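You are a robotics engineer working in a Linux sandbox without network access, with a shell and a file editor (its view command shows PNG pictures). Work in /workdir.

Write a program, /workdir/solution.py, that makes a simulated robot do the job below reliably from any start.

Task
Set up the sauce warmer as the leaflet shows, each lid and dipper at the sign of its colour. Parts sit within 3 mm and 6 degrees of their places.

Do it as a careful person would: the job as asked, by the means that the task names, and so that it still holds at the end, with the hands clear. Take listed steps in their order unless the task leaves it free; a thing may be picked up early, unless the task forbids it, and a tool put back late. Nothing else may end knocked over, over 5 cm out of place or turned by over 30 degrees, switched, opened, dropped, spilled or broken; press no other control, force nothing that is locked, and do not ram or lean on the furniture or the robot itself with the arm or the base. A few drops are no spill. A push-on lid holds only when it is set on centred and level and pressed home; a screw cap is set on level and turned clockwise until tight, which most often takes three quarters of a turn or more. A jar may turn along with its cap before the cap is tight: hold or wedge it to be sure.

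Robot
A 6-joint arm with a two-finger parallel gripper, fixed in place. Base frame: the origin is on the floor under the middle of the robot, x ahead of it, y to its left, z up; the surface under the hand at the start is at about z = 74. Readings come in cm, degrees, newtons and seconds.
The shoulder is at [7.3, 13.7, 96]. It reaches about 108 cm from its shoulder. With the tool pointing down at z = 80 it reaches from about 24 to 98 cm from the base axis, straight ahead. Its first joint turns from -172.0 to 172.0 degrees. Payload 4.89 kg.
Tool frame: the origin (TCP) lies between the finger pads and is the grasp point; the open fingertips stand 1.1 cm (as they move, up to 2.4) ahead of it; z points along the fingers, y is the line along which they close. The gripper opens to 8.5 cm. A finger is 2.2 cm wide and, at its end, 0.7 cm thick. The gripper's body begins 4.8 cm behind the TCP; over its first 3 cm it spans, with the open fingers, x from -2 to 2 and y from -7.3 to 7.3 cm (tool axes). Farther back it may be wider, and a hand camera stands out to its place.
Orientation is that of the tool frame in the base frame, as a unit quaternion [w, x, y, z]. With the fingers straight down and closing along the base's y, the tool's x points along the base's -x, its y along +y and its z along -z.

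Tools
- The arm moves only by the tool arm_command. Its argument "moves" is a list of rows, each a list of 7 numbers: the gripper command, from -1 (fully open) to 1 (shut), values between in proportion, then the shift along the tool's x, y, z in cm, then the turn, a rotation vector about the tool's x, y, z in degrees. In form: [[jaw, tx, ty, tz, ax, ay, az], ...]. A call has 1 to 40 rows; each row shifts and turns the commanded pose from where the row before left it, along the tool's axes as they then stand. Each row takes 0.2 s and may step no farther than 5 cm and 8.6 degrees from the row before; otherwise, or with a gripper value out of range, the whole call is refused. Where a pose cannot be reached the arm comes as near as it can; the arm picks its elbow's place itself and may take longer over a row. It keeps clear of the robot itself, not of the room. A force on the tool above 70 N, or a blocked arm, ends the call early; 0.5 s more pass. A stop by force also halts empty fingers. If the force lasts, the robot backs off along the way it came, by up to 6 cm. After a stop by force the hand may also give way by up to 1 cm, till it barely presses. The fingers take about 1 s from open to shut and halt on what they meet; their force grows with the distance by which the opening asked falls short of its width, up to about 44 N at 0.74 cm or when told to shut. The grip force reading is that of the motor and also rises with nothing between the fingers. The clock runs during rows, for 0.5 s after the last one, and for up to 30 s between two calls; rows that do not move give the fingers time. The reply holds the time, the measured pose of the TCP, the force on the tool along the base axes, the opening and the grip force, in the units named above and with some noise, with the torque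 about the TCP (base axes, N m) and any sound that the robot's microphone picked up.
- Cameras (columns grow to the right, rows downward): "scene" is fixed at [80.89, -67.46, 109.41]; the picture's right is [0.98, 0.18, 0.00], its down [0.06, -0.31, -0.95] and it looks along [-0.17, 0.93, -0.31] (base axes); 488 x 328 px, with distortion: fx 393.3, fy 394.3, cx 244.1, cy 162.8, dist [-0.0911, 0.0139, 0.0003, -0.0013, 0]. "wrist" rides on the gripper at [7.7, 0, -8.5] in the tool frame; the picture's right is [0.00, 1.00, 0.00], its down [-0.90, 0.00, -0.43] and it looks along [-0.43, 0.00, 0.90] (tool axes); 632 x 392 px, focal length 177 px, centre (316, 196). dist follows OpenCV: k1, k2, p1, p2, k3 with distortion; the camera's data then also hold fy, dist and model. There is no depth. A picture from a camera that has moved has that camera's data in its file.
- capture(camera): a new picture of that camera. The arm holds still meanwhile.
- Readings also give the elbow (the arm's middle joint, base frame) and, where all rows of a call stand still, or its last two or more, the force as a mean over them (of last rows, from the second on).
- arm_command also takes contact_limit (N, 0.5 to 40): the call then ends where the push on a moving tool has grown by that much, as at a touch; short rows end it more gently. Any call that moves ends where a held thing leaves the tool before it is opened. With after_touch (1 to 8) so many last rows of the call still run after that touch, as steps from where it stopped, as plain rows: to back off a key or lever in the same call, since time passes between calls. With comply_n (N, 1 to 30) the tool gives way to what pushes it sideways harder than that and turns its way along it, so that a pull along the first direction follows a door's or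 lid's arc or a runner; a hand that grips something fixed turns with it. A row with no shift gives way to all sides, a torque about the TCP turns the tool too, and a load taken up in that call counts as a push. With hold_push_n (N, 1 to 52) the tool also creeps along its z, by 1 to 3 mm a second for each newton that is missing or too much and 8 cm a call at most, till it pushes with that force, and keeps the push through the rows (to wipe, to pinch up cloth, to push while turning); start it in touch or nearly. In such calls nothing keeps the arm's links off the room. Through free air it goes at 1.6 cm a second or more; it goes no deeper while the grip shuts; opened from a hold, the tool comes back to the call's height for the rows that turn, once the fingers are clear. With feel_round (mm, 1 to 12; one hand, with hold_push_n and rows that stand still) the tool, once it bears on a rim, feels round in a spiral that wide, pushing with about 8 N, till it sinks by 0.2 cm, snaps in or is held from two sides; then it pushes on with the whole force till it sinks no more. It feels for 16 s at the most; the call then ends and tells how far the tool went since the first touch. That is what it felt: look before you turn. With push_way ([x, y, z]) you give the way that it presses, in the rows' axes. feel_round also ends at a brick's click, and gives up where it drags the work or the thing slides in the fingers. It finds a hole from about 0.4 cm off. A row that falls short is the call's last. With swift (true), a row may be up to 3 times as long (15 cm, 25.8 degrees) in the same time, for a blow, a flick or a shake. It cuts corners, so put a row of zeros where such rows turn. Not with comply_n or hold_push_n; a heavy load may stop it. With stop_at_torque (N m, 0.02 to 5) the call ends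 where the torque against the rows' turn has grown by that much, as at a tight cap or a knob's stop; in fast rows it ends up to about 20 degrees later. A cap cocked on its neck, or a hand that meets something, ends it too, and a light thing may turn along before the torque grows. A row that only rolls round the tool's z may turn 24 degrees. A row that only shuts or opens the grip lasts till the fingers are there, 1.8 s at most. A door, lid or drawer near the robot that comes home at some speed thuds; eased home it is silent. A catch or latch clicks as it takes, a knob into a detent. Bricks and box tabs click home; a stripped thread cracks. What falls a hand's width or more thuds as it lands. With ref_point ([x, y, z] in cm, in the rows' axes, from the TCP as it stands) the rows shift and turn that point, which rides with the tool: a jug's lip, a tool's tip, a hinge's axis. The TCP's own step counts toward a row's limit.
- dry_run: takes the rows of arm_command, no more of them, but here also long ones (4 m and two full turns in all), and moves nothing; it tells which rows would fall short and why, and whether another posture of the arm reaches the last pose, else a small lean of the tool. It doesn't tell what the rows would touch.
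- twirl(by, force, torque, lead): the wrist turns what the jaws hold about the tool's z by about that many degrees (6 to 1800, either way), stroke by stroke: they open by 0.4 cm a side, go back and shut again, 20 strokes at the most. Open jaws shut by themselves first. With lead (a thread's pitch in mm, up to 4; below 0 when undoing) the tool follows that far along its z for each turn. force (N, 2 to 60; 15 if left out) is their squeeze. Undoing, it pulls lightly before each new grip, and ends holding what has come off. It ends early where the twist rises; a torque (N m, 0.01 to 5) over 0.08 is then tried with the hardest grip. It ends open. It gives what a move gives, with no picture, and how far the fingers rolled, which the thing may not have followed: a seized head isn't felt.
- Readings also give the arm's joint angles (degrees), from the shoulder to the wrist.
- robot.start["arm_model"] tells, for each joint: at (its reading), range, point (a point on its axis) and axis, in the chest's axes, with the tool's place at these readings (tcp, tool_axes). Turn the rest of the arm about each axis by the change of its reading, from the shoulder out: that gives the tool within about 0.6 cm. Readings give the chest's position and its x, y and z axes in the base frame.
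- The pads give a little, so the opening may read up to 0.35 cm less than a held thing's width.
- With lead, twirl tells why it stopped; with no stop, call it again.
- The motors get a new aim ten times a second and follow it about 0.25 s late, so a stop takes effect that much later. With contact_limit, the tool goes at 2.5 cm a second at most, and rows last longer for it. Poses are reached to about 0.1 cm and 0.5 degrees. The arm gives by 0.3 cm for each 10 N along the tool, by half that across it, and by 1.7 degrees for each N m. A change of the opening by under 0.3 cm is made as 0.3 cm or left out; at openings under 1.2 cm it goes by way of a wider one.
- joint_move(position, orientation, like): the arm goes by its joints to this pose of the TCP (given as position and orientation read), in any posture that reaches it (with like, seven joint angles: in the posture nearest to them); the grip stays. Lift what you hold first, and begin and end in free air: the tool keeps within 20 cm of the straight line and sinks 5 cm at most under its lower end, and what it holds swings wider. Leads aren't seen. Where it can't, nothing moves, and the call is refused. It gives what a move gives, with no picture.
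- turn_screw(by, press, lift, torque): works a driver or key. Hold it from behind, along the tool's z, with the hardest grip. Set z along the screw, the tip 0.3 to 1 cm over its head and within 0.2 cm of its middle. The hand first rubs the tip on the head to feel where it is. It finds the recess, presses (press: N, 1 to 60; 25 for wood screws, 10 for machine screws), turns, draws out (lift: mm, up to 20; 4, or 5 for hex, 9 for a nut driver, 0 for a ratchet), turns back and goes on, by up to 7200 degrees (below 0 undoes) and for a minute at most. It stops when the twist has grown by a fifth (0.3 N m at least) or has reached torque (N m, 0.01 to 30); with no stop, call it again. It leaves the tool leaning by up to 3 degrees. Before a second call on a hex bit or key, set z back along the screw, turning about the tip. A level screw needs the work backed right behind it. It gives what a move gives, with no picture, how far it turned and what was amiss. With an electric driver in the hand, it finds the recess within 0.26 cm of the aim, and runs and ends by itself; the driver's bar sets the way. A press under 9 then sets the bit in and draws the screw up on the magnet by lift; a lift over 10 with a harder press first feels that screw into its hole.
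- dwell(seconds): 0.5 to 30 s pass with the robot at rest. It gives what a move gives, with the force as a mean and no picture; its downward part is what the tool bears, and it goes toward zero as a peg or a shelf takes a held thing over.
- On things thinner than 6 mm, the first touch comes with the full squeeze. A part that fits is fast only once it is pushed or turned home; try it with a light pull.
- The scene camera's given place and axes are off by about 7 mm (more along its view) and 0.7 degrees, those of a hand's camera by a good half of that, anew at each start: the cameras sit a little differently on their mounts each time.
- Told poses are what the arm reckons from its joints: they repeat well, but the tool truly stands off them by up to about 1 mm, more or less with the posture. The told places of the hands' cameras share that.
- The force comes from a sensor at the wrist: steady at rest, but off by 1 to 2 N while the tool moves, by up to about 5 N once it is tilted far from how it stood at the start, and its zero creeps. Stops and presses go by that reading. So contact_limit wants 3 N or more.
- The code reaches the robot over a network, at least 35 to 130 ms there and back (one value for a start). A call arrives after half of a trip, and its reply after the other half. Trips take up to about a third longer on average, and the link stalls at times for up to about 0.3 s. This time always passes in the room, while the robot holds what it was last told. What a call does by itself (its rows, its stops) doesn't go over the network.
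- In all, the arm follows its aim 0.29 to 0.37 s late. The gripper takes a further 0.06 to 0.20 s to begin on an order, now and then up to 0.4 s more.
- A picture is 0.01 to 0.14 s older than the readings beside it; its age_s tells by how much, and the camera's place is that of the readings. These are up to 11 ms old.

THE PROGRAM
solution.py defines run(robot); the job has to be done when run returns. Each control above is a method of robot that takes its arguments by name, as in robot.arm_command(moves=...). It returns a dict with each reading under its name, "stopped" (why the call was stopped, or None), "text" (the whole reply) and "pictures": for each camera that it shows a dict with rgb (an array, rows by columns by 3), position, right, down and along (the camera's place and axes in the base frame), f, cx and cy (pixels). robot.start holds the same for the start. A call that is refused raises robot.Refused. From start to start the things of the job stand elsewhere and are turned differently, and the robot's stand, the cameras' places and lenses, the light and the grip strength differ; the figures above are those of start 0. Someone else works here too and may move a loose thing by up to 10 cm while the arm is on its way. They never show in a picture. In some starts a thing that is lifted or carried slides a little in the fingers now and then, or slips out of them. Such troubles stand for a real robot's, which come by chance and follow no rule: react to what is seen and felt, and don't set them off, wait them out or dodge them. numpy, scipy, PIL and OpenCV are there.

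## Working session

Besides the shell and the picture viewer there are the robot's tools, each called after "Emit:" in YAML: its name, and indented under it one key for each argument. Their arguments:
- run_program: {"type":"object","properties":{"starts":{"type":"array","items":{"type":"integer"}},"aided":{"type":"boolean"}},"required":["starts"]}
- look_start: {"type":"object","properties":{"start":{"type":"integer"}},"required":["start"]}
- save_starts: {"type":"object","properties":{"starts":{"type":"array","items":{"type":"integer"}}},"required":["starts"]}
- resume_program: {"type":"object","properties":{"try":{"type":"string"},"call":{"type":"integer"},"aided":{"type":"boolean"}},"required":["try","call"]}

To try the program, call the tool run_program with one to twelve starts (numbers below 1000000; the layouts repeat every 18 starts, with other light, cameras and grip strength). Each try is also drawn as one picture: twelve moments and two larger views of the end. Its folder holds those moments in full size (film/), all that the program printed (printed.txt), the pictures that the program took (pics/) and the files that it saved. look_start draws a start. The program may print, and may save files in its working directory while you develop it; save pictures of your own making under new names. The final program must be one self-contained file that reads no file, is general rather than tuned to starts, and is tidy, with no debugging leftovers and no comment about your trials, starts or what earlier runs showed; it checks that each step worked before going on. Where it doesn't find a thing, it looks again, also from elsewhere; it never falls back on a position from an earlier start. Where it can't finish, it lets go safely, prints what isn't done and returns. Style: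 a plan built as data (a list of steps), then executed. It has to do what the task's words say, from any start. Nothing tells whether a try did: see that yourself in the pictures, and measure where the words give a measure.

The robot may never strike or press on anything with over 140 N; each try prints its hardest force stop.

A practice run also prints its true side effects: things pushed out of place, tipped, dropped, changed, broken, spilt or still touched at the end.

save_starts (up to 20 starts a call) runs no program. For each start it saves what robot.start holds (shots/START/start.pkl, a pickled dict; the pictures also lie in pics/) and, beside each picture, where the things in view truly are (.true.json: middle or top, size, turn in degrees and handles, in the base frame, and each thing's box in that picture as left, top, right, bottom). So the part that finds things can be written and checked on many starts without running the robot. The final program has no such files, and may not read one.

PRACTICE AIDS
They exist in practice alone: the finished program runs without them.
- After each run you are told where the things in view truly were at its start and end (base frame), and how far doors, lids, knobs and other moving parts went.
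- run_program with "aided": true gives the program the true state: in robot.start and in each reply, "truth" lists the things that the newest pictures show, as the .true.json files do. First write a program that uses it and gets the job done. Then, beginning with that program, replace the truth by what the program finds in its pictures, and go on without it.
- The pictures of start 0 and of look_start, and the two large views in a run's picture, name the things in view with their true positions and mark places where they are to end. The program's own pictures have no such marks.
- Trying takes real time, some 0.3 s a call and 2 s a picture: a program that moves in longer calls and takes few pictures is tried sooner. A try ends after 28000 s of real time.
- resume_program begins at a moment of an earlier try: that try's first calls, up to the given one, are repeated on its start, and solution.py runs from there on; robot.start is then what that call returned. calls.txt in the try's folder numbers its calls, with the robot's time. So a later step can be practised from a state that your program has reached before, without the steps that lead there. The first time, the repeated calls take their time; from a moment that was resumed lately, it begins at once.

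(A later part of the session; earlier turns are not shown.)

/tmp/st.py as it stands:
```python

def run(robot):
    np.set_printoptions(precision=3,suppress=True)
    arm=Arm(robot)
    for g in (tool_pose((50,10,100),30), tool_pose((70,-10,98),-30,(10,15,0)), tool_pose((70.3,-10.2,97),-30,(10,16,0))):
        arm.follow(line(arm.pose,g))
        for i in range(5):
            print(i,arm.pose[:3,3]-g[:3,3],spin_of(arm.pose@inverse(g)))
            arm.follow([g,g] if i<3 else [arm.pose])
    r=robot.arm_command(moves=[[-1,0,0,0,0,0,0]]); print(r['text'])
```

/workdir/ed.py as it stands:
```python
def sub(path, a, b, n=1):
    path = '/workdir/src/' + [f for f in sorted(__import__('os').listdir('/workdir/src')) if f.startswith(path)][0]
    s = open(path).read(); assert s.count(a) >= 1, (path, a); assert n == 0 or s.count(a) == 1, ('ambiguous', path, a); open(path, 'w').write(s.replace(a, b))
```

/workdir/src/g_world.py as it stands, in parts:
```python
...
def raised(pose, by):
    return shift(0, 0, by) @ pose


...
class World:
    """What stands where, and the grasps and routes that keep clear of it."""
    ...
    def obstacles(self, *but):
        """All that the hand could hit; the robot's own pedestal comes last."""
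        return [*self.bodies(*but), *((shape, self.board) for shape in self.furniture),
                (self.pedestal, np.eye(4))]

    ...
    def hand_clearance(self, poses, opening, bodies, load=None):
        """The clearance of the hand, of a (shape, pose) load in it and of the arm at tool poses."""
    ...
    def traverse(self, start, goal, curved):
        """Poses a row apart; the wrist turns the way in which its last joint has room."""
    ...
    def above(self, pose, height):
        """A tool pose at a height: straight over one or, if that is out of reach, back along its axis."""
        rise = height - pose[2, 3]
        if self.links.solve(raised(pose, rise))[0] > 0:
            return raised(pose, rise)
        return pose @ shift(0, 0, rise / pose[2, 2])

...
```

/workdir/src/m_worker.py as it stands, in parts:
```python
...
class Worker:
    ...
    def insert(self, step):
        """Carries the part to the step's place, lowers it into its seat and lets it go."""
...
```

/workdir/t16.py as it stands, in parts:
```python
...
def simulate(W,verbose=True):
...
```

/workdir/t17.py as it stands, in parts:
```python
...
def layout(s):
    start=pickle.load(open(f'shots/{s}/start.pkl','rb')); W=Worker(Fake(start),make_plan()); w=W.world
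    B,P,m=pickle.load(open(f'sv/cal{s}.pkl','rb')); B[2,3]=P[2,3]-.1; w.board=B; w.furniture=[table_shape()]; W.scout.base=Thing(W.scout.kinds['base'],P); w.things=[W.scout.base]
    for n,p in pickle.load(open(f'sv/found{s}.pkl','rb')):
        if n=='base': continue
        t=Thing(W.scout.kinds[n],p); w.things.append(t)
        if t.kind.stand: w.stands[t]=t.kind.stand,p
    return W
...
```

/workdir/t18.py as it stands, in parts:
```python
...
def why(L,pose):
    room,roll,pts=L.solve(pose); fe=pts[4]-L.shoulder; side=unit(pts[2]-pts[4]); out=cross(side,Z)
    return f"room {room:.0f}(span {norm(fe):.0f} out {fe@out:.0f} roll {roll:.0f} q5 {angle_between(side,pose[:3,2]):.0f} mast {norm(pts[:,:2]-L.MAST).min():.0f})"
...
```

```bash
cd /workdir; cat src/h_*.py src/m_*.py src/p_*.py src/r_*.py
```

```text
def travel(arm, world, goal):
    """Takes the hand, and what it holds, to a pose by a clear route."""
    routes = world.routes(arm.pose, goal, arm.opening, world.obstacles(), world.carried)
    route = next(filter(arm.can_follow, itertools.islice(routes, 8)), None)
    if route is None:
        raise Trouble("there is no clear route")
    if not arm.follow(route):
        raise Trouble(f"the arm was stopped on its way: {arm.stopped}")


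# ----------------------------------------------------------------------------------- looking

RESTING = (0.1, 0.1, 0.03, 0.5, 0.5, 1.5)         # how a thing may have moved on what it rests on
PERCHES = (-1.0, 0.0, 1.6, 2.6, 10.3, 11.1)       # heights of the table, the board and the warmer's parts
CLEAR = 0.5                                       # a match with this support needs no rival


class Scout:
    """Looks for things with the hand camera, and keeps the world's account of them true."""

    def __init__(self, arm, world):
        self.arm, self.world, self.kinds, self.base = arm, world, make_kinds(), None

    def look_at(self, spot, distance, turn=0, lean=0):
        """The view down on a point in the board's frame, in a list that is empty if none can be had."""
        world, arm = self.world, self.arm
        target, yaw = moved(world.board, spot), heading(world.board) + 90 + turn
        outward = cross(unit((target - arm.links.shoulder) * (1, 1, 0)), Z)
        for back, tilt in itertools.product((0, 6, 12), (0, 10, -10, 20, -20, 30, -30, 40, 50)):
            pose = tool_pose(target, yaw, tilt * outward - lean * spin(yaw * Z)[:3, 1])
            pose = pose @ shift(-2, 0, -CAMERA_IN_TOOL[2, 3] - distance - back)
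            if world.hand_clearance([pose], arm.opening, world.obstacles(), world.carried) > 2.7:
                with contextlib.suppress(Trouble):
                    travel(arm, world, pose)
                    view = arm.look()
                    view.carried = [(world.carried[0], arm.pose @ world.carried[1])] if world.load else []
                    return [view]
        return []

    def survey(self, xs, ys, distance=32):
        """Views down on a grid of points in the board's frame."""
        return [view for row, y in enumerate(ys) for x in xs[::(-1) ** row]
                for view in self.look_at((x, y, 0), distance)]

    def find_board(self):
        """Finds the board from high up, turning to either side until it shows; gives the views."""
        world, shape, views = self.world, board_shape(), []
        ahead = np.degrees(np.arctan2(self.arm.pose[1, 3], self.arm.pose[0, 3]))
        for bearing in ahead + np.array([0, 30, -30, 60, -60, 90, -90]):
            for reach in (48, 56, 64):
                with contextlib.suppress(Trouble):
                    travel(self.arm, world, tool_pose(spin(bearing * Z)[:3, :3] @ (reach, 0, TABLE_HEIGHT + 48),
                                                      bearing))
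                    views.append(self.arm.look())
                    break
            if len(views) >= 3:
                sweep = Sweep(views, world.board, (-60, -110), (120, 110), 1.0)
                for guess in sweep.guesses(shape, [spin(yaw * Z) for yaw in range(0, 180, 2)], 1):
                    found = fitted(shape, guess, views, give=(5, 5, 0.1, 0.1, 0.1, 5), reaches=(6, 4, 3, 2))
                    if found.support > 0.1:
                        pose = found.pose
                        world.board = pose if pose[:2, 1] @ pose[:2, 3] > 0 else pose @ spin(180 * Z)
                        world.furniture = [table_shape()]
                        return views
        raise Trouble("the board is not to be seen")

    def find_base(self, views):
        """Finds the warmer's base, and on it how the camera truly sits; gives the near views."""
        world, kind = self.world, self.kinds["base"]
        for shifted in (0, 8, -8):
            if shifted:
                views += self.survey((shifted - 15, shifted + 15), (shifted, 0), 38)
            found = search(Sweep(views, world.board, (-45, -25), (45, 30), 0.4), kind, kind.rests, 1, [], [])
            if found:
                x, y, _ = moved(inverse(world.board), found[0].pose[:3, 3])
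                near = [view for turn, lean in ((0, -8), (-60, 15), (-120, 15), (0, 25), (60, 15), (120, 15))
                        for view in self.look_at((x, y - 1.5, DECK), 24, turn, lean)]
                pose = calibrate(self.arm.mount, kind.shape, found[0].pose, near + views)
                if match(kind.shape, pose, near).support > 0.5:
                    self.base = Thing(kind, pose)
                    world.things.append(self.base)
                    return near
                self.arm.mount.pose = np.eye(4)
        raise Trouble("the warmer's base is not to be seen")

    def note(self, sweep, kind, count):
        """Adds up to count parts of a kind, standing or else lying, to the world; tells how many."""
        world, others = self.world, self.world.bodies()
        stands = [(kind.stand, np.eye(4))] if kind.stand else []
        found = search(sweep, kind, kind.rests, count, others, others, stands)
        if len(found) < count and not stands:
            found = search(sweep, kind, kind.rests + kind.falls, count, others, others)
        for candidate in found:
            world.things.append(Thing(kind, candidate.pose))
            if stands:
                world.stands[world.things[-1]] = kind.stand, candidate.pose
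        return len(found)

    def find_all(self, wanted):
        """Finds the board, the base, the leaflet and the parts, whose kinds wanted counts."""
        world, board = self.world, board_shape()
        high = self.find_board()
        views = self.survey((-36, -12, 12, 36), (-11, 12))
        views += self.find_base(views)[1::2]
        world.board = fit(board, world.board, views, world.bodies(), give=(3, 3, 0.5, 0.1, 0.1, 3),
                          reaches=(6, 4, 3, 2, 1.5))
        world.board[2, 3] = self.base.pose[2, 3] - 0.1
        missing = wanted + collections.Counter(["leaflet"])
        for margin in (0, 10, 20):
            if margin:
                views += self.survey((-40 - margin, -20, 0, 20, 40 + margin), (-18, margin / 2 + 8), 30 + margin)
            sweep = Sweep(views, world.board, (-56 - margin, -22), (56 + margin, 38 + margin))
            coarse = Sweep(views + high, world.board, (-50, 10), (50, 70), 0.5)
            for name, kind in self.kinds.items():
                if missing[name]:
                    missing[name] -= self.note(coarse if name == "leaflet" else sweep, kind, missing[name])
            if not missing.total():
                return
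        raise Trouble("not to be seen: " + ", ".join(missing.elements()))

    def candidates(self, thing, sweep):
        """Matches for a lost thing, the best first. If no plain one is clear, it may lie on other things."""
        world, kind, riders = self.world, thing.kind, self.world.riders(thing)
        others = world.bodies(*riders)
        twins = [(shape, pose) for shape, pose in others if shape is kind.shape]
        along = [(rider.kind.shape, inverse(thing.pose) @ rider.pose) for rider in riders]
        found = [fitted(kind.shape, thing.pose, sweep.views, world.bodies(), give=(0.3, 0.3, 0.2, 5, 5, 5)),
                 *search(sweep, kind, kind.rests + kind.falls, 2, others, twins, along)]
        if kind.grasps and max(candidate.support for candidate in found) < CLEAR:
            turns = [0 * X, *kind.tumbles, *kind.slants()]
            found += search(sweep, kind, [(turn, PERCHES) for turn in turns], 2, others, twins)
        return sorted((candidate for candidate in found if candidate.support > SURE and candidate.shown > 0.3),
                      key=lambda candidate: -candidate.support)

    def examine(self, thing, pose, views):
        """Looks from near by whether a thing is at a pose, and notes it there if so."""
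        world, shape = self.world, thing.kind.shape
        world.relocate(thing, pose)
        thing.lost = False
        spot = moved(inverse(world.board), thing.middle)
        near = [view for turn in (0, -100, 100) for view in self.look_at(spot, 17 + shape.radius, turn, 15)]
        found = fitted(shape, pose, near or views, world.bodies(thing), give=(0.5, 0.5, 0.5, 8, 8, 8))
        thing.lost = found.support < SURE
        world.relocate(thing, right_way_up(found.pose, near or views) if "sign" in thing.kind.name else found.pose)
        views += near

    def find_again(self, thing):
        """Looks for a lost thing round where it was, then farther off, and for what it may have upset."""
        world, views, last = self.world, [], thing.pose
        x, y, _ = moved(inverse(world.board), thing.middle)
        if thing.kind.name == "leaflet":
            del world.stands[thing]
        for spread, distance in ((7, 29), (15, 33), (30, 38)):
            views += self.survey((x - spread, x + spread), np.clip((y - spread, y + spread), -20, 24), distance)
            reach = 1.5 * spread + 6 + thing.kind.shape.radius
            sweep = Sweep(views[:], world.board, (x - reach, max(y - reach, -24)), (x + reach, y + reach),
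                          0.5 if thing.kind.shape.radius > 20 else 0.25)
            for candidate in self.candidates(thing, sweep)[:2]:
                self.examine(thing, candidate.pose, views)
                if not thing.lost:
                    for other in world.things:
                        other.lost |= other is not thing and other.place is None and self.has_left(other, views)
                    return
            world.relocate(thing, last)
        raise Trouble(f"the {thing.kind.name} is not to be seen any more")

    def refit(self, thing, views, give=RESTING):
        """Fits a thing to views near its known pose. False if they show that it is not there."""
        shape = thing.kind.shape
        found = fitted(shape, thing.pose, views, self.world.bodies(thing), give=give, reaches=(3, 2, 1.5, 1.2))
        there = found.support > SURE and norm(moved(found.pose, shape.middle) - thing.middle) < 0.6
        if there:
            self.world.relocate(thing, found.pose)
        return there or found.shown < 0.08

    def has_left(self, thing, views):
        """Whether views show a thing's spot well, and the thing not on it."""
        shape, others = thing.kind.shape, self.world.bodies(thing)
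        views = [view for view in views if norm(thing.middle - view.eye) < 30 + shape.radius]
        if thing.lost or not views:
            return False
        found = fitted(shape, thing.pose, views, others, give=RESTING, reaches=(3, 1.5))
        return found.shown > 0.25 and found.edges + 0.15 * found.colours < 0.3

    def confirm(self, thing, view):
        """Makes sure that a thing and the loose ones round it are where they were."""
        gone = [] if self.refit(thing, [view]) else [thing]
        gone += [other for other in self.world.things
                 if other is not thing and other.place is None and self.has_left(other, [view])]
        if gone:
            raise Missing(gone)


# ---------------------------------------------------------------------------------- handling

SQUEEZE = 0.8       # the fingers are told to close this much farther than the part is wide
ATTEMPTS = 10
TOLERANCE = (0.3, 6.0)


class Worker:
    """Carries out the steps of a plan."""

    def __init__(self, robot, plan):
        self.arm, self.plan = Arm(robot), plan
        self.world = World(self.arm.links)
        self.scout = Scout(self.arm, self.world)
        self.seated = {}        # step's name: the thing that was put there
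        self.hold = None        # the load's pose in the tool's frame since it was gripped or last slid

    def tool_for(self, pose, over=0.0):
        """The tool's pose that holds the load some way over a pose."""
        return raised(pose @ self.world.grasp.tool, over)

    def holds(self):
        """Whether something keeps the fingers from closing as far as they are told to."""
        return self.arm.opening > max(self.world.grasp.width - SQUEEZE, 0) + 0.15

    def pick(self, transfer):
        """Goes to a part, looks at it from near by, grips it and lifts it."""
        arm, world, thing, grasp = self.arm, self.world, transfer.thing, transfer.grasp
        thing.pose = transfer.source
        arm.set_opening(grasp.opening)
        travel(arm, world, way_in(thing.pose, grasp)[0])
        self.scout.confirm(thing, arm.look())
        far, beside, tool = way_in(thing.pose, grasp)
        over = TOUCH * grasp.grounded
        if not arm.glide((raised(far, over), 0.5), (raised(beside, over), 0.4), (raised(tool, over), 0.3),
                         contact_limit=8):
            arm.glide((far, 1))
            raise Missing([thing], "the fingers met something")
        if grasp.grounded:
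            arm.glide((raised(tool, -0.8), 0.1), contact_limit=3)
        arm.set_opening(grasp.width - SQUEEZE)
        world.things.remove(thing)
        world.load, world.grasp, self.hold = thing, grasp, inverse(grasp.tool)
        thing.place = None
        if not self.holds() or arm.opening > grasp.width + 0.4:
            self.release()
            raise Missing([thing], "the fingers did not close on it as they should")
        arm.glide(*[(pose, 0.5) for pose in way_out(thing.pose, grasp)])

    def check_hold(self):
        """Sees how the part now sits in the fingers; gives the view."""
        arm, world, kind = self.arm, self.world, self.world.load.kind
        if not self.holds():
            raise Trouble("it slipped out of the fingers")
        view, shape = arm.look(), world.grasp.profile or kind.shape
        if world.grasp.wedging:
            found = fitted(shape, arm.pose @ self.hold, [view], world.bodies(), give=(0.5, 0.5, 0.5, 5, 5, 5),
                           reaches=(10, 8, 6, 4, 3, 2, 1.5, 1.2))
            slid = True
        else:
            guess = slide(shape, arm.pose @ self.hold, view, arm.pose)
            slid = np.greater(gap(arm.pose @ self.hold, guess), (0.2, 2.5)).any()
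            found = fitted(shape, guess if slid else arm.pose @ self.hold, [view], world.bodies(),
                           reaches=(2, 1.5, 1.2), give=(0.1, 0.03, 0.07, 0.5, 2, 0.5), axes=arm.pose[:3, :3])
        if found.edges < 0.15:
            raise BadHold("it is not to be seen in the fingers")
        if slid:
            self.hold = inverse(arm.pose) @ found.pose
        world.grasp = dataclasses.replace(world.grasp, tool=inverse(found.pose) @ arm.pose)
        view.carried = [(kind.shape, found.pose)]
        return view

    def release(self):
        """Opens the fingers and draws the hand back."""
        arm, world = self.arm, self.world
        world.load.pose = arm.pose @ inverse(world.grasp.tool)
        world.things.append(world.load)
        world.load = None
        arm.set_opening(world.grasp.opening)
        arm.glide((arm.pose @ shift(0, 0, -2), 0.4), (arm.pose @ shift(0, 0, -BACK_OFF), 1.5))

    def seat(self, step):
        """The step's place, shifted and turned as far as the parts that carry it force it off."""
        base, pose = self.scout.base.pose, self.scout.base.pose @ step.place
        due, found = [], []
        for carrier in map(self.seated.get, step.onto):
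            anchor = np.clip((inverse(carrier.place) @ step.place)[:3, 3], *carrier.kind.shape.bounds)
            due.append(moved(base @ carrier.place, anchor) * (1, 1, 0))
            found.append(moved(carrier.pose, anchor) * (1, 1, 0))
        if not due:
            return pose
        off = np.mean(found, 0) - np.mean(due, 0)
        return nudged(pose, unit(off) * max(norm(off) - self.scout.kinds[step.kind].play, 0),
                      swing(due[-1] - due[0], found[-1] - found[0]))

    def choose_goal(self, goals):
        best = self.world.best_goal(self.world.load, self.world.grasp, goals, self.arm.pose)
        if best is None:
            raise BadHold("as it is held, it cannot be put down there")
        return best[1]

    def aim(self, step, turned):
        """The part's goal, as a view shows both the part and its seat."""
        view = self.check_hold()
        self.scout.confirm(self.scout.base, view)
        for name in step.onto:
            self.scout.refit(self.seated[name], [view])
        return self.seat(step) @ turned

    def line_up(self, step, turned):
        """Brings the part just over its seat; gives its goal."""
        kind = self.world.load.kind
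        self.arm.glide((self.tool_for(self.aim(step, turned), kind.entry + HOVER / 2), 0.5))
        goal = self.aim(step, turned)
        foot = kind.shape.outline[kind.shape.outline[:, 2] < 0.01]
        self.arm.settle(self.tool_for(goal, kind.entry + HOVER / 2), moved(self.world.carried[1], foot))
        return goal

    def lower(self, goal):
        """Lowers the part until it touches, or as far as the fingers have room."""
        depth = (self.tool_for(goal, self.world.load.kind.drop or -0.4) - self.arm.pose)[2, 3]
        self.arm.glide((raised(self.arm.pose, depth), 0.12), contact_limit=4)

    def is_home(self, goal):
        """Whether the part in the hand is down in its seat, by the arm's own reckoning."""
        kind = self.world.load.kind
        x, y, z = (self.arm.pose @ self.world.carried[1] - goal)[:3, 3]
        return np.hypot(x, y) < 0.4 and -0.5 < z - kind.drop < min(0.55 * kind.entry, 0.45)

    def insert(self, step):
        """Carries the part to the step's place, lowers it into its seat and lets it go."""
        arm, thing, kind = self.arm, self.world.load, self.world.load.kind
        self.check_hold()
        goal = self.choose_goal(kind.equivalents(self.seat(step)))
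        turned = inverse(self.seat(step)) @ goal
        travel(arm, self.world, self.tool_for(goal, kind.entry + 2 * HOVER))
        for attempt in range(4):
            goal = self.line_up(step, turned)
            self.lower(goal)
            if attempt and not self.is_home(goal):
                arm.follow([arm.pose] * 3, hold_push_n=8, feel_round=3, push_way=(-Z @ arm.pose[:3, :3]).tolist())
                self.check_hold()
            elif not (arm.stopped or kind.drop):
                self.check_hold()
            if self.is_home(goal):
                self.release()
                thing.pose, thing.place, self.seated[step.name] = goal, step.place @ turned, thing
                return
            arm.glide((raised(arm.pose, (self.tool_for(goal, kind.entry + HOVER) - arm.pose)[2, 3]), 0.3))
        raise BadHold("it does not go into its seat")

    def set_down(self, goal):
        """Carries the part to a free spot, lowers it until it touches and leaves it there."""
        arm, thing = self.arm, self.world.load
        travel(arm, self.world, self.tool_for(goal, 2 * HOVER))
        with contextlib.suppress(BadHold):
            self.check_hold()
        arm.glide((self.tool_for(goal, HOVER), 0.5), (self.tool_for(goal, -HOVER), 0.12), contact_limit=4)
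        self.release()
        if not self.scout.refit(thing, [arm.look()], (0.3, 0.3, 0.2, 5, 5, 5)):
            raise Missing([thing], "it did not stay as it was put down")

    def put_aside(self):
        """Leaves the part in the hand at a free spot, upright if it can be."""
        world, thing = self.world, self.world.load
        for turn, spot in itertools.product([0 * X, *thing.kind.tumbles], world.free_spots(thing)):
            best = world.best_goal(thing, world.grasp, world.resting_poses(thing, turn, spot), self.arm.pose)
            if best:
                return self.set_down(best[1])
        raise Trouble("there is no spot to put it down")

    def is_in_place(self, thing):
        off, middle = inverse(self.scout.base.pose @ thing.place) @ thing.pose, thing.kind.shape.middle
        turn = norm(spin_of(off)) if thing.kind.symmetry else angle_between(off[:3, 2], Z)
        return norm(moved(off, middle) - middle) < TOLERANCE[0] and turn < TOLERANCE[1]

    def check_seat(self, thing, views):
        """A part counts as seated only while views show it within the tolerance of its place."""
        thing.lost = not self.scout.refit(thing, views, (0.1, 0.1, 0.05, 1, 1, 3))
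        if not self.is_in_place(thing):
            thing.place = None

    def is_done(self, step):
        thing = self.seated.get(step.name)
        return thing is not None and thing.place is not None and not thing.lost

    def fetch(self, step, tried):
        """Picks up a part for the step or, if no grasp would bring it there, moves it to where one will."""
        world, kind, near = self.world, self.scout.kinds[step.kind], self.arm.pose
        things = [self.seated[step.name]] if step.name in self.seated else [
            thing for thing in world.things if thing.kind is kind and thing not in self.seated.values()]
        goals = kind.equivalents(self.seat(step))
        direct = [transfer for thing in things if (transfer := world.transfer(thing, goals, near, tried))]
        transfer = min(direct, key=lambda option: option.cost) if direct else next(
            filter(None, (world.detour(thing, near, tried) for thing in things)), None)
        if transfer is None:
            raise Missing(things, "no grasp is clear")
        tried.append(transfer.grasp)
        self.pick(transfer)
        if not direct:
            self.check_hold()
            self.set_down(transfer.goal)

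    def attempt(self, step, tried):
        if not self.world.load:
            self.fetch(step, tried)
        if self.world.load:
            self.insert(step)
            view = self.arm.look()
            self.scout.refit(self.scout.base, [view])
            self.check_seat(self.seated[step.name], [view])

    def inspect(self):
        """Looks at the warmer from all round, and checks every part that is not under another."""
        scout, spot = self.scout, moved(inverse(self.world.board), self.scout.base.middle)
        views = [view for turn in (0, -60, -120, 180, 120, 60) for view in scout.look_at(spot, 27, turn, 25)]
        scout.refit(scout.base, views)
        done = list(filter(self.is_done, self.plan))
        for step in done:
            if not any(step.name in other.onto + other.over for other in done):
                self.check_seat(self.seated[step.name], views)

    def recover(self, trouble):
        """Gets rid of a bad hold, and finds again what is no longer where it was."""
        world, load = self.world, self.world.load
        for thing in getattr(trouble, "things", []):
            thing.lost = True
        if load and not self.holds():
            self.release()
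            load.lost = True
            self.scout.find_again(load)
            self.inspect()
        elif load and isinstance(trouble, BadHold) and load.kind.steady and not world.grasp.wedging:
            self.put_aside()
        for thing in world.things * 2:
            if thing.lost:
                self.scout.find_again(thing)
                if thing.place is not None and not self.is_in_place(thing):
                    thing.place = None

    def undone(self):
        return list(itertools.filterfalse(self.is_done, self.plan))

    def build(self):
        """Does the steps in their order, going back to any whose part has left its place."""
        attempts, tried = collections.Counter(), collections.defaultdict(list)
        step, trouble = self.plan[0], None
        while self.undone() and attempts[step] < ATTEMPTS:
            try:
                self.recover(trouble)
                trouble = None
                if self.undone():
                    step = step if self.world.load else self.undone()[0]
                    self.attempt(step, tried[step])
                if not self.undone():
                    self.inspect()
            except Trouble as error:
                print(f"{step.name}: {error}")
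                trouble = error
            attempts[step] += 1

    def withdraw(self):
        """Leaves what is still in the hand on the board, and takes the hand up and clear."""
        with contextlib.suppress(Trouble):
            if self.world.load and self.holds():
                self.put_aside()
        if not self.world.load or not self.holds():
            self.arm.set_opening(FULL_OPENING)
        rise = max(self.world.board[2, 3] + 30 - self.arm.pose[2, 3], 0)
        self.arm.glide((self.world.above(self.arm.pose, self.arm.pose[2, 3] + rise), 3))


# -------------------------------------------------------------------------------------- plan

@dataclass(frozen=True, eq=False)
class Step:
    """One part to put in its place, given in the frame of the warmer's base."""
    name: str
    kind: str
    place: np.ndarray
    onto: tuple = ()        # the steps whose parts carry this one; without any, the base does
    over: tuple = ()        # other steps whose parts it covers


def make_plan():
    """The leaflet's steps. Seen from the signs, its colours run yellow, green, red."""
    places = (("left", -PITCH, "yellow"), ("middle", 0, "green"), ("right", PITCH, "red"))
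    plate_top = DECK + PANEL_HEIGHT + PLATE_THICKNESS
    pot_top = plate_top + RIM_THICKNESS
    return [
        *(Step(f"{side} candle", "candle", shift(x, CANDLE_Y, DECK)) for side, x, _ in places),
        Step("left panel", "panel", shift(-PANEL_X, CANDLE_Y, DECK)),
        Step("right panel", "panel", shift(PANEL_X, CANDLE_Y, DECK)),
        Step("top plate", "plate", shift(0, CANDLE_Y, DECK + PANEL_HEIGHT), ("left panel", "right panel"),
             tuple(f"{side} candle" for side, _, _ in places)),
        *(Step(f"{side} pot", "pot", shift(x, CANDLE_Y, pot_top - POT_HEIGHT), ("top plate",))
          for side, x, _ in places),
        *(Step(f"{colour} lid", f"{colour} lid", shift(x, CANDLE_Y, pot_top - LID_PLUG), (f"{side} pot",))
          for side, x, colour in places),
        *(Step(f"{colour} dipper", f"{colour} dipper", shift(x, DIPPER_Y, DECK)) for _, x, colour in places),
        *(Step(f"{colour} sign", f"{colour} sign", shift(x, SIGN_Y, DECK)) for _, x, colour in places)]


def run(robot):
    plan = make_plan()
    worker = Worker(robot, plan)
    try:
        worker.scout.find_all(collections.Counter(step.kind for step in plan))
        worker.build()
    except (Trouble, robot.Refused) as error:
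        print("giving up:", error)
    worker.withdraw()
    undone = [step.name for step in worker.undone()]
    print("not done: " + ", ".join(undone) if undone else "the warmer is set up")
```

```bash
cd /workdir; cat src/x_debug.py src/y_exp.py; cat t17.py t18.py t16.py st.py lg.sh ed.py; cat dev.py | head -60
```

```text
# ---- development only
import pickle, time, os, sys, traceback
np.set_printoptions(precision=2, suppress=True, linewidth=200)
_L = open('log.txt', 'w', buffering=1); _S = dict(n=0, W=None, step='', fits=[], calls=0, done=[], troubles=0)
_RES = open('/workdir/resume.txt').read().strip() if os.path.exists('/workdir/resume.txt') else None
_MAXT = int(open('/workdir/maxtrouble.txt').read()) if os.path.exists('/workdir/maxtrouble.txt') else 999
def LOG(*a): print(f"[{_S['calls']}]", *a, file=_L)
_KEYS = 'clock,position,orientation,ft_force,mean force,wrist_torque,gripper_width,grip_force,joint angles,elbow,joints allow a turn about the tool\'s z of,chest position,chest axes'.split(',')
class _Robot:
    def __init__(s, r, start): s.r = r; s.start = start; s.Refused = r.Refused
    def __getattr__(s, n):
        def f(**k):
            rep = getattr(s.r, n)(**k); _S['calls'] += 1
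            if isinstance(rep, dict) and rep.get('truth'): _S['truth'] = rep['truth']
            if n == 'arm_command':
                _S['rep'] = rep; extra = [l for l in rep['text'].strip().split('\n') if l.split(':')[0] not in _KEYS and not l.startswith('stopped')]
                if extra or rep['stopped'] and 'as much as was asked' not in rep['stopped']: LOG('   CMD', {a: b for a, b in k.items() if a != 'moves'}, rep['stopped'], '|', extra)
            if n == 'dry_run' and 'fall short' in rep['text']: LOG('   DRY', rep['text'][:100])
            return rep
        return f
_look = Arm.look
def look(s):
    v = _look(s); v.n = _S['calls']; v.opening = s.opening; v.tool = s.pose; return v
Arm.look = look
def rel(a, b, shape):
    d = inverse(a) @ b; return f"{moved(d, shape.middle) - shape.middle} {spin_of(d).round(1)}"
def keep(tag, thing, views, before, pose=None):
    W = _S['W']; _S['fits'].append(dict(tag=tag, step=_S['step'], kind=thing.kind.name, before=before, pose=(thing.pose if pose is None else pose).copy(), views=[(v.n, v.opening, v.tool) for v in views], mount=W.arm.mount.pose, board=W.world.board, place=thing.place,
        carried=[(W.world.load.kind.name, p) for _, p in views[0].carried if W.world.load and thing is not W.world.load],
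        others=[(t.kind.name, t.pose.copy()) for t in W.world.things if t is not thing], stands=[(t.kind.name, p) for t, (_, p) in W.world.stands.items()]))
def wrap(cls, name):
    def deco(g):
        f = getattr(cls, name); setattr(cls, name, lambda s, *a, **k: g(f, s, *a, **k))
    return deco
def mm(m): return f'e{m.edges:.2f} c{m.colours:.1f} s{m.shown:.1f}'
@wrap(Scout, 'refit')
def _(f, s, thing, views, *a, **k):
    b = thing.pose.copy(); r = f(s, thing, views, *a, **k); m = match(thing.kind.shape, thing.pose, views, s.world.bodies(thing))
    keep('refit', thing, views, b)
    if not r or gap(b, thing.pose)[0] > .1 or m.support < .45: LOG('  refit', thing.kind.name, r, mm(m), rel(b, thing.pose, thing.kind.shape))
    return r
@wrap(Scout, 'has_left')
def _(f, s, thing, views):
    r = f(s, thing, views)
    if r: LOG('  LEFT', thing.kind.name, mm(match(thing.kind.shape, thing.pose, views, s.world.bodies(thing)))); keep('left', thing, views, thing.pose)
    return r
@wrap(Worker, 'check_hold')
def _(f, s):
    b = s.arm.pose @ s.hold; h = s.hold; v = f(s); t = s.world.load; c, v.carried = v.carried, []; p = c[0][1]; m = match(s.world.grasp.profile or t.kind.shape, p, [v], s.world.bodies()); keep('hold', t, [v], b, p); v.carried = c
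    R = s.arm.pose[:3, :3]; LOG('  hold' if h is s.hold else '  SLID', f'w{s.arm.opening:.2f}', mm(m), (p - b)[:3, 3] @ R, (spin_of(p @ inverse(b)) @ R).round(1)); return v
@wrap(Worker, 'pick')
def _(f, s, T):
    g = T.grasp; a, b = T.source @ g.tool, T.goal @ g.tool
    LOG(f"{_S['step']}: pick at {moved(inverse(s.world.board), T.thing.middle).round(1)} tilt {angle_between(T.source[:3,2],Z):.0f} cost {T.cost:.1f} w{g.width} lean {angle_between(a[:3,2],-Z):.0f}/{angle_between(b[:3,2],-Z):.0f} clr {s.world.pick_clearance(T.thing,g,T.source):.1f}/{s.world.place_clearance(T.thing,g,T.goal):.1f} hid {s.world.hidden(T.thing, raised(T.goal, T.thing.kind.entry + .5), g):.1f}")
    return f(s, T)
@wrap(Worker, 'is_home')
def _(f, s, goal):
    r = f(s, goal); LOG('  home', r, (s.arm.pose @ s.world.carried[1] - goal)[:3, 3] @ s.scout.base.pose[:3, :3], 'stopped' if s.arm.stopped else 'no stop'); return r
def truly(t):
    T = [u for u in _S.get('truth', []) if all(w in u['name'] for w in t.kind.name.split())]
    if not T: return ''
    u = min(T, key=lambda u: norm(u['centre'] - t.middle)); R = _S['W'].scout.base.pose[:3, :3]; B = [b for b in _S['truth'] if 'base' in b['name']]
    if B: _S['tb'] = shift(*B[0]['centre'][:2], B[0]['foot_top_z'][0]) @ spin(B[0]['yaw'] * Z)
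    return f"| true {(u['centre'] - t.middle) @ R} tilt {u['tilt']}" + (f" inbase {(u['centre'] - _S['tb'][:3, 3]) @ spin(heading(_S['W'].scout.base.pose) * Z)[:3, :3]}" if 'tb' in _S and t.place is not None else '')
@wrap(Worker, 'check_seat')
def _(f, s, t, views):
    p = t.place; f(s, t, views); q, t.place = t.place, p
    LOG('  SITS', t.kind.name, q is not None and not t.lost, rel(s.scout.base.pose @ p, t.pose, t.kind.shape), truly(t)); t.place = q
@wrap(Scout, 'examine')
def _(f, s, t, pose, views):
    n = len(views); f(s, t, pose, views); keep('exam', t, views[n:] or views, pose); LOG('  examine', t.kind.name, not t.lost, mm(match(t.kind.shape, t.pose, views[n:] or views, s.world.bodies(t))), rel(pose, t.pose, t.kind.shape), truly(t))
def dump(s):
    w = s.world; T = w.things + ([w.load] if w.load else [])
    pickle.dump(dict(things=[(t.kind.name, t.pose, t.place, t.lost) for t in T], stands={T.index(t): p for t, (_, p) in w.stands.items()}, board=w.board, mount=s.arm.mount.pose, jaw=s.arm.jaw,
        seated={n: T.index(t) for n, t in s.seated.items()}, calls=_S['calls'], start={k: v for k, v in s.arm.robot.start.items() if k != 'pictures'}, rep={k: v for k, v in _S['rep'].items() if k != 'pictures'},
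        v2=1, load=w.load and (w.grasp.tool, w.grasp.width, w.grasp.cost, w.grasp.sidle, w.grasp.wedging, s.hold)), open(f"state{_S['calls']}.pkl", 'wb'))
def restore(s, D):
    w = s.world; T = [Thing(s.scout.kinds[n], p, pl, h and 'v2' in D) for n, p, pl, h in D['things']]; w.things = list(T); s.scout.base = [t for t in T if t.kind.name == 'base'][0]
    w.stands = {T[i]: (T[i].kind.stand, p) for i, p in D['stands'].items()}; w.board = D['board']; w.furniture = [table_shape()]; s.arm.mount.pose = D['mount']; s.arm.jaw = D['jaw']; s.arm.note(D['rep'])
    s.seated = {n: T[i] for n, i in D['seated'].items()}; _S['calls'] = D['calls']; _S['rep'] = D['rep']
    if D['load']: w.load = w.things.pop(); w.grasp = Grasp(*D['load'][:5]); s.hold = D['load'][5]
@wrap(Worker, 'attempt')
def _(f, s, step, tried):
    dump(s); _S['step'] = step.name; return f(s, step, tried)
@wrap(Worker, 'recover')
def _(f, s, tr):
    if tr: LOG(' TROUBLE', tr, moved(inverse(s.world.board), s.arm.pose[:3, 3]).round(1)); _S['troubles'] += 1
    if _S['troubles'] > _MAXT: raise KeyboardInterrupt
    return f(s, tr)
@wrap(Worker, '__init__')
def _(f, s, *a):
    _S['W'] = s; return f(s, *a)
@wrap(Scout, 'find_again')
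def _(f, s, t, *a):
    b = t.middle; r = f(s, t, *a); LOG('  found again', t.kind.name, moved(inverse(s.world.board), b).round(1), '->', moved(inverse(s.world.board), t.middle).round(1), f'tilt {angle_between(t.pose[:3,2],Z):.0f}'); return r
@wrap(Scout, 'find_all')
def _(f, s, w):
    if _RES: return restore(_S['W'], pickle.load(open('/workdir/' + _RES, 'rb')))
    r = f(s, w); LOG('board', s.world.board[:3, 3], round(heading(s.world.board), 1), 'mount', s.arm.mount.pose[:3, 3], spin_of(s.arm.mount.pose), 'base', s.base.pose[:3, 3], spin_of(spin(-heading(s.base.pose) * Z) @ s.base.pose)); return r
_search = search
def search(sweep, kind, rests, count, *a, **k):
    t = time.process_time(); r = _search(sweep, kind, rests, count, *a, **k)
    if len(r) < count or min(x.support for x in r) < .45 or _S['step']: LOG('  search', kind.name, len(rests), [mm(x) for x in r], f'{time.process_time()-t:.0f}s')
    return r
_run = run
def run(robot):
    t = time.time()
    try: _run(_Robot(robot, pickle.load(open('/workdir/' + _RES, 'rb'))['start'] if _RES else robot.start))
    except KeyboardInterrupt: LOG('too many troubles')
    except Exception: LOG(traceback.format_exc()); raise
    finally:
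        pickle.dump(_S['fits'], open('fits.pkl', 'wb')); LOG('END', f'{time.time()-t:.0f}s real, cpu {time.process_time():.0f}s, clock', _S['rep'].get('clock'))
def _run(robot):
    import re
    W = Worker(robot); arm, world = W.arm, W.world
    rng = np.random.default_rng(1); out = []
    t0 = time.time()
    while len(out) < 500:
        r = rng.uniform(25, 100) if rng.random() < .4 else rng.uniform(25, 60); b = rng.uniform(-75, 75); z = rng.uniform(76, 128)
        lean = unit(np.r_[rng.normal(size=2), 0]) * rng.uniform(0, 70)
        pose = tool_pose(moved(spin(b * Z), (r, 0, z)), rng.uniform(-180, 180), lean)
        if arm.links.solve(pose)[0] < -3: continue
        poses = world.traverse(arm.pose, pose, True); poses = poses[::-(len(poses) // 10 + 1)][::-1]
        try: text = robot.r.dry_run(moves=arm.rows(poses))['text']
        except Exception as e: text = 'ERR ' + str(e)
        out.append((poses, text))
    pickle.dump((out, {k: v for k, v in robot.start.items() if k != 'pictures'}), open('dry.pkl', 'wb')); _S['rep'] = {}
from t16 import *
def layout(s):
    start=pickle.load(open(f'shots/{s}/start.pkl','rb')); W=Worker(Fake(start),make_plan()); w=W.world
    B,P,m=pickle.load(open(f'sv/cal{s}.pkl','rb')); B[2,3]=P[2,3]-.1; w.board=B; w.furniture=[table_shape()]; W.scout.base=Thing(W.scout.kinds['base'],P); w.things=[W.scout.base]
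    for n,p in pickle.load(open(f'sv/found{s}.pkl','rb')):
        if n=='base': continue
        t=Thing(W.scout.kinds[n],p); w.things.append(t)
        if t.kind.stand: w.stands[t]=t.kind.stand,p
    return W
if __name__=='__main__':
    for s in map(int,sys.argv[1:]): print('==',s,flush=True); simulate(layout(s),False)
from t17 import *
def upto(s,name):
    W=layout(s); w=W.world
    for step in W.plan:
        if step.name==name: return W,step
        t=[t for t in w.things if t.kind.name==step.kind and t.place is None][0]; t.pose=W.scout.base.pose@step.place; t.place=step.place; W.seated[step.name]=t
def why(L,pose):
    room,roll,pts=L.solve(pose); fe=pts[4]-L.shoulder; side=unit(pts[2]-pts[4]); out=cross(side,Z)
    return f"room {room:.0f}(span {norm(fe):.0f} out {fe@out:.0f} roll {roll:.0f} q5 {angle_between(side,pose[:3,2]):.0f} mast {norm(pts[:,:2]-L.MAST).min():.0f})"
if __name__=='__main__':
  for s in (1,10,16):
    W,step=upto(s,'top plate'); w=W.world; t=named(W,'plate')[0]; print('==',s,'plate',t.pose[:3,3].round(),heading(t.pose).round(),'base',W.scout.base.pose[:3,3].round(),heading(W.scout.base.pose).round())
    for g in t.kind.grasps:
        p=t.pose; tools=[*way_in(p,g),*way_out(p,g)]; worst=min(tools,key=lambda q:w.links.solve(q)[0])
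        print(f'pick {w.pick_clearance(t,g,p):.1f}',[id(x) for x in tools].index(id(worst)),why(w.links,worst),'| put',[f'{w.place_clearance(t,g,q):.1f} '+why(w.links,q@g.tool) for q in t.kind.equivalents(W.seat(step))])
from st import *
import time
def describe(W,T,name):
    w=W.world; g=T.grasp; a,b=T.source@g.tool,T.goal@g.tool; up=T.thing.kind.entry+.5
    cam=moved(inverse(W.scout.base.pose),moved(b,CAMERA_IN_TOOL[:3,3]))-moved(inverse(W.scout.base.pose),b[:3,3])
    return f"{name:14s} cost {T.cost:.1f} w{g.width} lean {angle_between(a[:3,2],-Z):.0f}/{angle_between(b[:3,2],-Z):.0f} clr {w.pick_clearance(T.thing,g,T.source):.1f}/{w.place_clearance(T.thing,g,T.goal):.1f} hid {w.hidden(T.thing,raised(T.goal,up),g):.2f} cam {cam[:2].round()}"
def simulate(W,verbose=True):
    w=W.world; near=W.arm.pose; bad=[]
    for step in W.plan:
        if W.is_done(step): continue
        for k in range(3):
            t0=time.time(); kind=W.scout.kinds[step.kind]; things=[t for t in w.things if t.kind is kind and t not in W.seated.values()]; goals=kind.equivalents(W.seat(step))
            direct=[T for t in things if (T:=w.transfer(t,goals,near))]
            T=min(direct,key=lambda o:o.cost) if direct else next(filter(None,(w.detour(t,near) for t in things)),None)
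            if T is None: print(step.name,'NO GRASP'); return
            t1=time.time(); d=describe(W,T,step.name+('' if direct else '*')); g=T.grasp; far=way_in(T.source,g)[0]
            r1=next(w.routes(near,far,g.opening,w.obstacles()),None); w.things.remove(T.thing); w.load,w.grasp=T.thing,g
            s,e=way_out(T.source,g)[-1],raised(T.goal@g.tool,kind.entry*bool(direct)+2); r2=next(w.routes(s,e,g.width,w.obstacles(),w.carried),None)
            low=[moved(p@w.carried[1],kind.shape.outline)[:,2].min()-75 for p in r2] if r2 else [0]
            if verbose or T.cost>4 or not(r1 and r2) or not direct: print(d,'route',r1 and len(r1),r2 and len(r2),f'h {np.median(low):.0f}/{max(low):.0f} {t1-t0:.1f}s {time.time()-t1:.1f}s')
            w.load=None; w.things.append(T.thing); T.thing.pose=T.goal; near=T.goal@g.tool@shift(0,0,-6)
            if direct: T.thing.place=inverse(W.scout.base.pose)@T.goal; W.seated[step.name]=T.thing; break
if __name__=='__main__':
    for a in sys.argv[1:]: simulate(state(a))
# offline: W = state('runs/X/stateN.pkl')
from dev import *
class Fake:
    def __init__(s, start): s.start = start
def state(path):
    D = pickle.load(open('/workdir/' + path, 'rb')); s = Worker(Fake(D['start']), make_plan())
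    w = s.world; T = [Thing(s.scout.kinds[n], p, pl, h and 'v2' in D) for n, p, pl, h in D['things']]; w.things = list(T); s.scout.base = [t for t in T if t.kind.name == 'base'][0]
    w.stands = {T[i]: (T[i].kind.stand, p) for i, p in D['stands'].items()}; w.board = D['board']; w.furniture = [table_shape()]; s.arm.mount.pose = D['mount']; s.arm.jaw = D['jaw']; s.arm.note(D['rep'])
    s.seated = {n: T[i] for n, i in D['seated'].items()}
    if D['load']: w.load = w.things.pop(); w.grasp = Grasp(*D['load'][:5]); s.hold = D['load'][5]
    return s
def named(W, n): return [t for t in W.world.things if t.kind.name == n]
plan = {s.name: s for s in make_plan()}
#!/bin/bash
# lg.sh RUNPREFIX [from] [to]: compact log
f=$(ls -d /workdir/runs/$1* | head -1)/log.txt
awk -v a=${2:-0} -v b=${3:-99999} '{n=substr($1,2)+0; if ($1!~/^\[/ || (n>=a && n<=b)) print}' $f | sed -e 's/  */ /g' -e 's/-0\. /0 /g' -e 's/\b0\. /0 /g' -e 's/\[ /[/g' -e 's/ \]/]/g' -e 's/\b0\.\([0-9]\)/.\1/g' -e "s/, 'push_way[^}]*//" -e 's/; the commanded pose[^|]*//' | cut -c1-${W:-170}
def sub(path, a, b, n=1):
    path = '/workdir/src/' + [f for f in sorted(__import__('os').listdir('/workdir/src')) if f.startswith(path)][0]
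    s = open(path).read(); assert s.count(a) >= 1, (path, a); assert n == 0 or s.count(a) == 1, ('ambiguous', path, a); open(path, 'w').write(s.replace(a, b))
import glob,pickle,sys,json,time
for f in sorted(glob.glob('/workdir/src/[a-s]_*.py')): exec(compile(open(f).read(),f,'exec'))
np.set_printoptions(precision=2,suppress=True,linewidth=160)
def loadpic(base):
    j=json.load(open(base+'.json')); j['rgb']=cv2.imread(base+'.png')[:,:,::-1].copy(); return j
def truth(s):
    T=[]
    for c in ('scene','wrist'):
        for t in json.load(open(f'/workdir/shots/{s%18}/pics/000_{c}.true.json'))['things']:
            if not any(u['centre']==t['centre'] for u in T): T.append(t)
    return T
def true_board(s):
    t=[t for t in truth(s) if t['name'].startswith('red sambal')][0]
    g=[t for t in truth(s) if t['name'].startswith('yellow dhal')][0]
    return shift(*t['centre'][:2],75)@spin(t['yaw']*Z)@shift(-20,12.5,0)
def overlay(v,bodies,s=4,pad=12,size=None,crop=True):
    uv=np.vstack([v.project(moved(pose,v.edges_of(shape,pose,[])[0]))[0] for shape,pose in bodies])
    if crop and len(uv): l,t_=np.maximum(uv.min(0)-pad,0).astype(int); r,b=(uv.max(0)+pad).astype(int)
    else: l=t_=0; r=b=1000
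    im=v.rgb[t_:b,l:r,::-1]
    if size: s=min(size[0]/im.shape[1],size[1]/im.shape[0])
    im=cv2.resize((255*(im/255.)**.7).astype(np.uint8),None,fx=s,fy=s,interpolation=cv2.INTER_CUBIC)
    for u in uv: cv2.circle(im,tuple(int(x) for x in ((u-[l,t_]+.5)*s-.5).round()),1 if s>2.6 else 0,(255,0,255),-1)
    if size:
        o=np.zeros((size[1],size[0],3),np.uint8); h,w=im[:size[1],:size[0]].shape[:2]; o[:h,:w]=im[:h,:w]; im=o
    return im
def grid(ims,cols,out='/workdir/v/a.png'):
    ims=list(ims)
    while len(ims)%cols: ims.append(ims[0]*0)
    cv2.imwrite(out,np.vstack([np.hstack(ims[i:i+cols]) for i in range(0,len(ims),cols)]))
def survey(s):
    d=pickle.load(open(f'/workdir/sv/{s}.pkl','rb')); m=Mount()
    return d['B'],m,{tag:[View(p,w,m) for t,p,w in d['out'] if t==tag] for tag in ('high','survey','cal')}
```

```bash
cd /workdir; cat > /tmp/e.py <<'EOF'
import sys; sys.path.insert(0,'/workdir')
from ed import sub
sub('g_', "ways = [*way, raised(far, 3), raised(far, 7)], [*out, raised(out[-1], 3)]", "ways = [*way, self.above(far, far[2, 3] + 4)], [*out, raised(out[-1], 3)]")
EOF
python3 /tmp/e.py; time python3 t17.py 16 8 1 2>&1 | tail -30; python3 t18.py
```

```text
== 16
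top plate      cost 3.0 w1.45 lean 43/43 clr 0.7/3.0 hid 0.30 cam [ 6. -8.] route None 25 h 12/14 0.2s 0.7s
green lid      cost 1.3 w2.2 lean 1/0 clr 1.3/0.9 hid 0.26 cam [-4. -7.] route None None h 0/0 1.1s 1.6s
== 8
green lid      cost 1.0 w2.2 lean 13/0 clr 1.4/0.9 hid 0.26 cam [-7. -2.] route None 19 h 14/17 1.1s 0.8s
== 1
right candle   cost 6.6 w4.38 lean 29/48 clr 1.0/0.3 hid 0.00 cam [-1.  1.] route 15 18 h 6/14 3.6s 0.1s
yellow lid NO GRASP
== 1 plate [39.  2. 77.] -0.0 base [ 46. -23.  75.] -90.0
pick 0.7 1 room 2(span 17 out 15 roll 66 q5 90 mast 18) | put ['3.0 room 9(span 45 out 43 roll 115 q5 69 mast 19)', '3.0 room 9(span 29 out 29 roll -44 q5 124 mast 24)']
pick 0.7 1 room 2(span 17 out 15 roll -114 q5 90 mast 18) | put ['3.0 room 9(span 45 out 43 roll -65 q5 69 mast 19)', '3.0 room 9(span 29 out 29 roll 136 q5 124 mast 24)']
pick -1.0 6 room -6(span 8 out 8 roll 63 q5 67 mast 20) | put ['3.0 room 9(span 29 out 29 roll 136 q5 124 mast 24)', '3.0 room 9(span 45 out 43 roll -65 q5 69 mast 19)']
pick -1.0 6 room -6(span 8 out 8 roll -117 q5 67 mast 20) | put ['3.0 room 9(span 29 out 29 roll -44 q5 124 mast 24)', '3.0 room 9(span 45 out 43 roll 115 q5 69 mast 19)']
== 10 plate [39.  2. 77.] 0.0 base [ 46. -24.  75.] -90.0
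pick 0.7 1 room 2(span 17 out 15 roll 66 q5 90 mast 18) | put ['3.0 room 9(span 45 out 43 roll 115 q5 69 mast 19)', '3.0 room 9(span 29 out 29 roll -44 q5 124 mast 24)']
pick 0.7 1 room 2(span 17 out 15 roll -114 q5 90 mast 18) | put ['3.0 room 9(span 45 out 43 roll -65 q5 69 mast 19)', '3.0 room 9(span 29 out 29 roll 136 q5 124 mast 24)']
pick -1.0 6 room -6(span 8 out 8 roll 63 q5 67 mast 20) | put ['3.0 room 9(span 29 out 29 roll 136 q5 124 mast 24)', '3.0 room 9(span 45 out 43 roll -65 q5 69 mast 19)']
pick -1.0 6 room -6(span 8 out 8 roll -117 q5 67 mast 20) | put ['3.0 room 9(span 29 out 29 roll -44 q5 124 mast 24)', '3.0 room 9(span 45 out 43 roll 115 q5 69 mast 19)']
== 16 plate [13. 39. 77.] 90.0 base [39. 46. 75.] -0.0
pick 0.7 0 room 5(span 26 out 23 roll 56 q5 90 mast 15) | put ['3.0 room 13(span 56 out 54 roll 115 q5 69 mast 39)', '3.0 room 9(span 39 out 39 roll -49 q5 122 mast 38)']
pick 0.7 0 room 5(span 26 out 23 roll -124 q5 90 mast 15) | put ['3.0 room 13(span 56 out 54 roll -65 q5 69 mast 39)', '3.0 room 9(span 39 out 39 roll 131 q5 122 mast 38)']
pick 0.7 5 room 1(span 16 out 13 roll 55 q5 51 mast 31) | put ['3.0 room 9(span 39 out 39 roll 131 q5 122 mast 38)', '3.0 room 13(span 56 out 54 roll -65 q5 69 mast 39)']
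pick 0.7 5 room 1(span 16 out 13 roll -125 q5 51 mast 31) | put ['3.0 room 9(span 39 out 39 roll -49 q5 122 mast 38)', '3.0 room 13(span 56 out 54 roll 115 q5 69 mast 39)']
real	2m10.721s
user	2m1.972s
sys	0m6.768s
```

```bash
cd /workdir; cat > t20.py <<'EOF'
from t18 import *
def rwhy(w,start,goal,opening,load=None):
    margin, floor = (2.0, min(start[2, 3], goal[2, 3])) if load else (2.5, max(start[2, 3], goal[2, 3]))
    bodies=w.obstacles()
    for curved in (False,True):
        poses=[start,*w.traverse(start,goal,curved)]
        print('curved',curved)
        for p in poses:
            r=[w.hand_clearance([w.above(p,h)],opening,bodies,load) for h in np.arange(floor,floor+38,6)]
            if max(r)<margin: print('  ',p[:3,3].round(),np.round(r,1),why(w.links,w.above(p,floor+6)))
import t16
orig=World.routes
def routes(s,start,goal,opening,bodies,load=None):
    r=next(orig(s,start,goal,opening,bodies,load),None)
    if r is None: print('start',start[:3,3].round(),why(s.links,start),'goal',goal[:3,3].round(),why(s.links,goal)); rwhy(s,start,goal,opening,load)
    yield r
World.routes=routes
for s in map(int,sys.argv[1:]): print('==',s); simulate(layout(s),False)
EOF
(python3 t20.py 16 > /tmp/a.txt 2>&1 &  python3 t20.py 8 > /tmp/b.txt 2>&1; wait); cat /tmp/a.txt /tmp/b.txt
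```

```text
== 16
start [53. 45. 92.] room 20(span 57 out 53 roll -58 q5 90 mast 36) goal [13. 35. 84.] room 5(span 26 out 23 roll -124 q5 90 mast 15)
curved False
   [16. 35. 85.] [-1. -1. -1. -1. -1. -1. -1.] room -4(span 36 out 24 roll -120 q5 90 mast 6)
   [13. 35. 84.] [-1. -1. -1. -1. -1. -1. -1.] room -6(span 35 out 23 roll -124 q5 90 mast 4)
curved True
   [15. 36. 85.] [-1. -1. -1. -1. -1. -1. -1.] room -4(span 36 out 25 roll -119 q5 90 mast 6)
   [13. 35. 84.] [-1. -1. -1. -1. -1. -1. -1.] room -6(span 35 out 23 roll -124 q5 90 mast 4)
top plate      cost 3.0 w1.45 lean 43/43 clr 0.7/3.0 hid 0.30 cam [ 6. -8.] route None 25 h 12/14 0.2s 1.1s
start [29. 43. 95.] room 7(span 38 out 32 roll -15 q5 87 mast 17) goal [79. 52. 85.] room 1(span 80 out 79 roll -18 q5 91 mast 56)
curved False
   [79. 52. 85.] [-1. -1. -1. -1. -1. -1. -1.] room -3(span 84 out 79 roll -18 q5 91 mast 58)
curved True
   [79. 52. 85.] [-1. -1. -1. -1. -1. -1. -1.] room -3(span 84 out 79 roll -18 q5 91 mast 58)
start [80. 52. 83.] room 1(span 80 out 79 roll -18 q5 91 mast 57) goal [39. 45. 91.] room 18(span 48 out 44 roll -20 q5 90 mast 28)
curved False
curved True
green lid      cost 1.3 w2.2 lean 1/0 clr 1.3/0.9 hid 0.26 cam [-4. -7.] route None None h 0/0 1.3s 2.6s
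== 8
start [44. 32. 95.] room 11(span 44 out 38 roll 39 q5 90 mast 21) goal [91.  7. 84.] room 2(span 79 out 78 roll 43 q5 101 mast 52)
curved False
   [91.  7. 84.] [-1. -1. -1. -1. -1. -1. -1.] room -6(span 86 out 81 roll 45 q5 100 mast 55)
curved True
   [91.  7. 84.] [-1. -1. -1. -1. -1. -1. -1.] room -6(span 86 out 81 roll 45 q5 100 mast 55)
green lid      cost 1.0 w2.2 lean 13/0 clr 1.4/0.9 hid 0.26 cam [-7. -2.] route None 19 h 14/17 0.9s 1.2s
```

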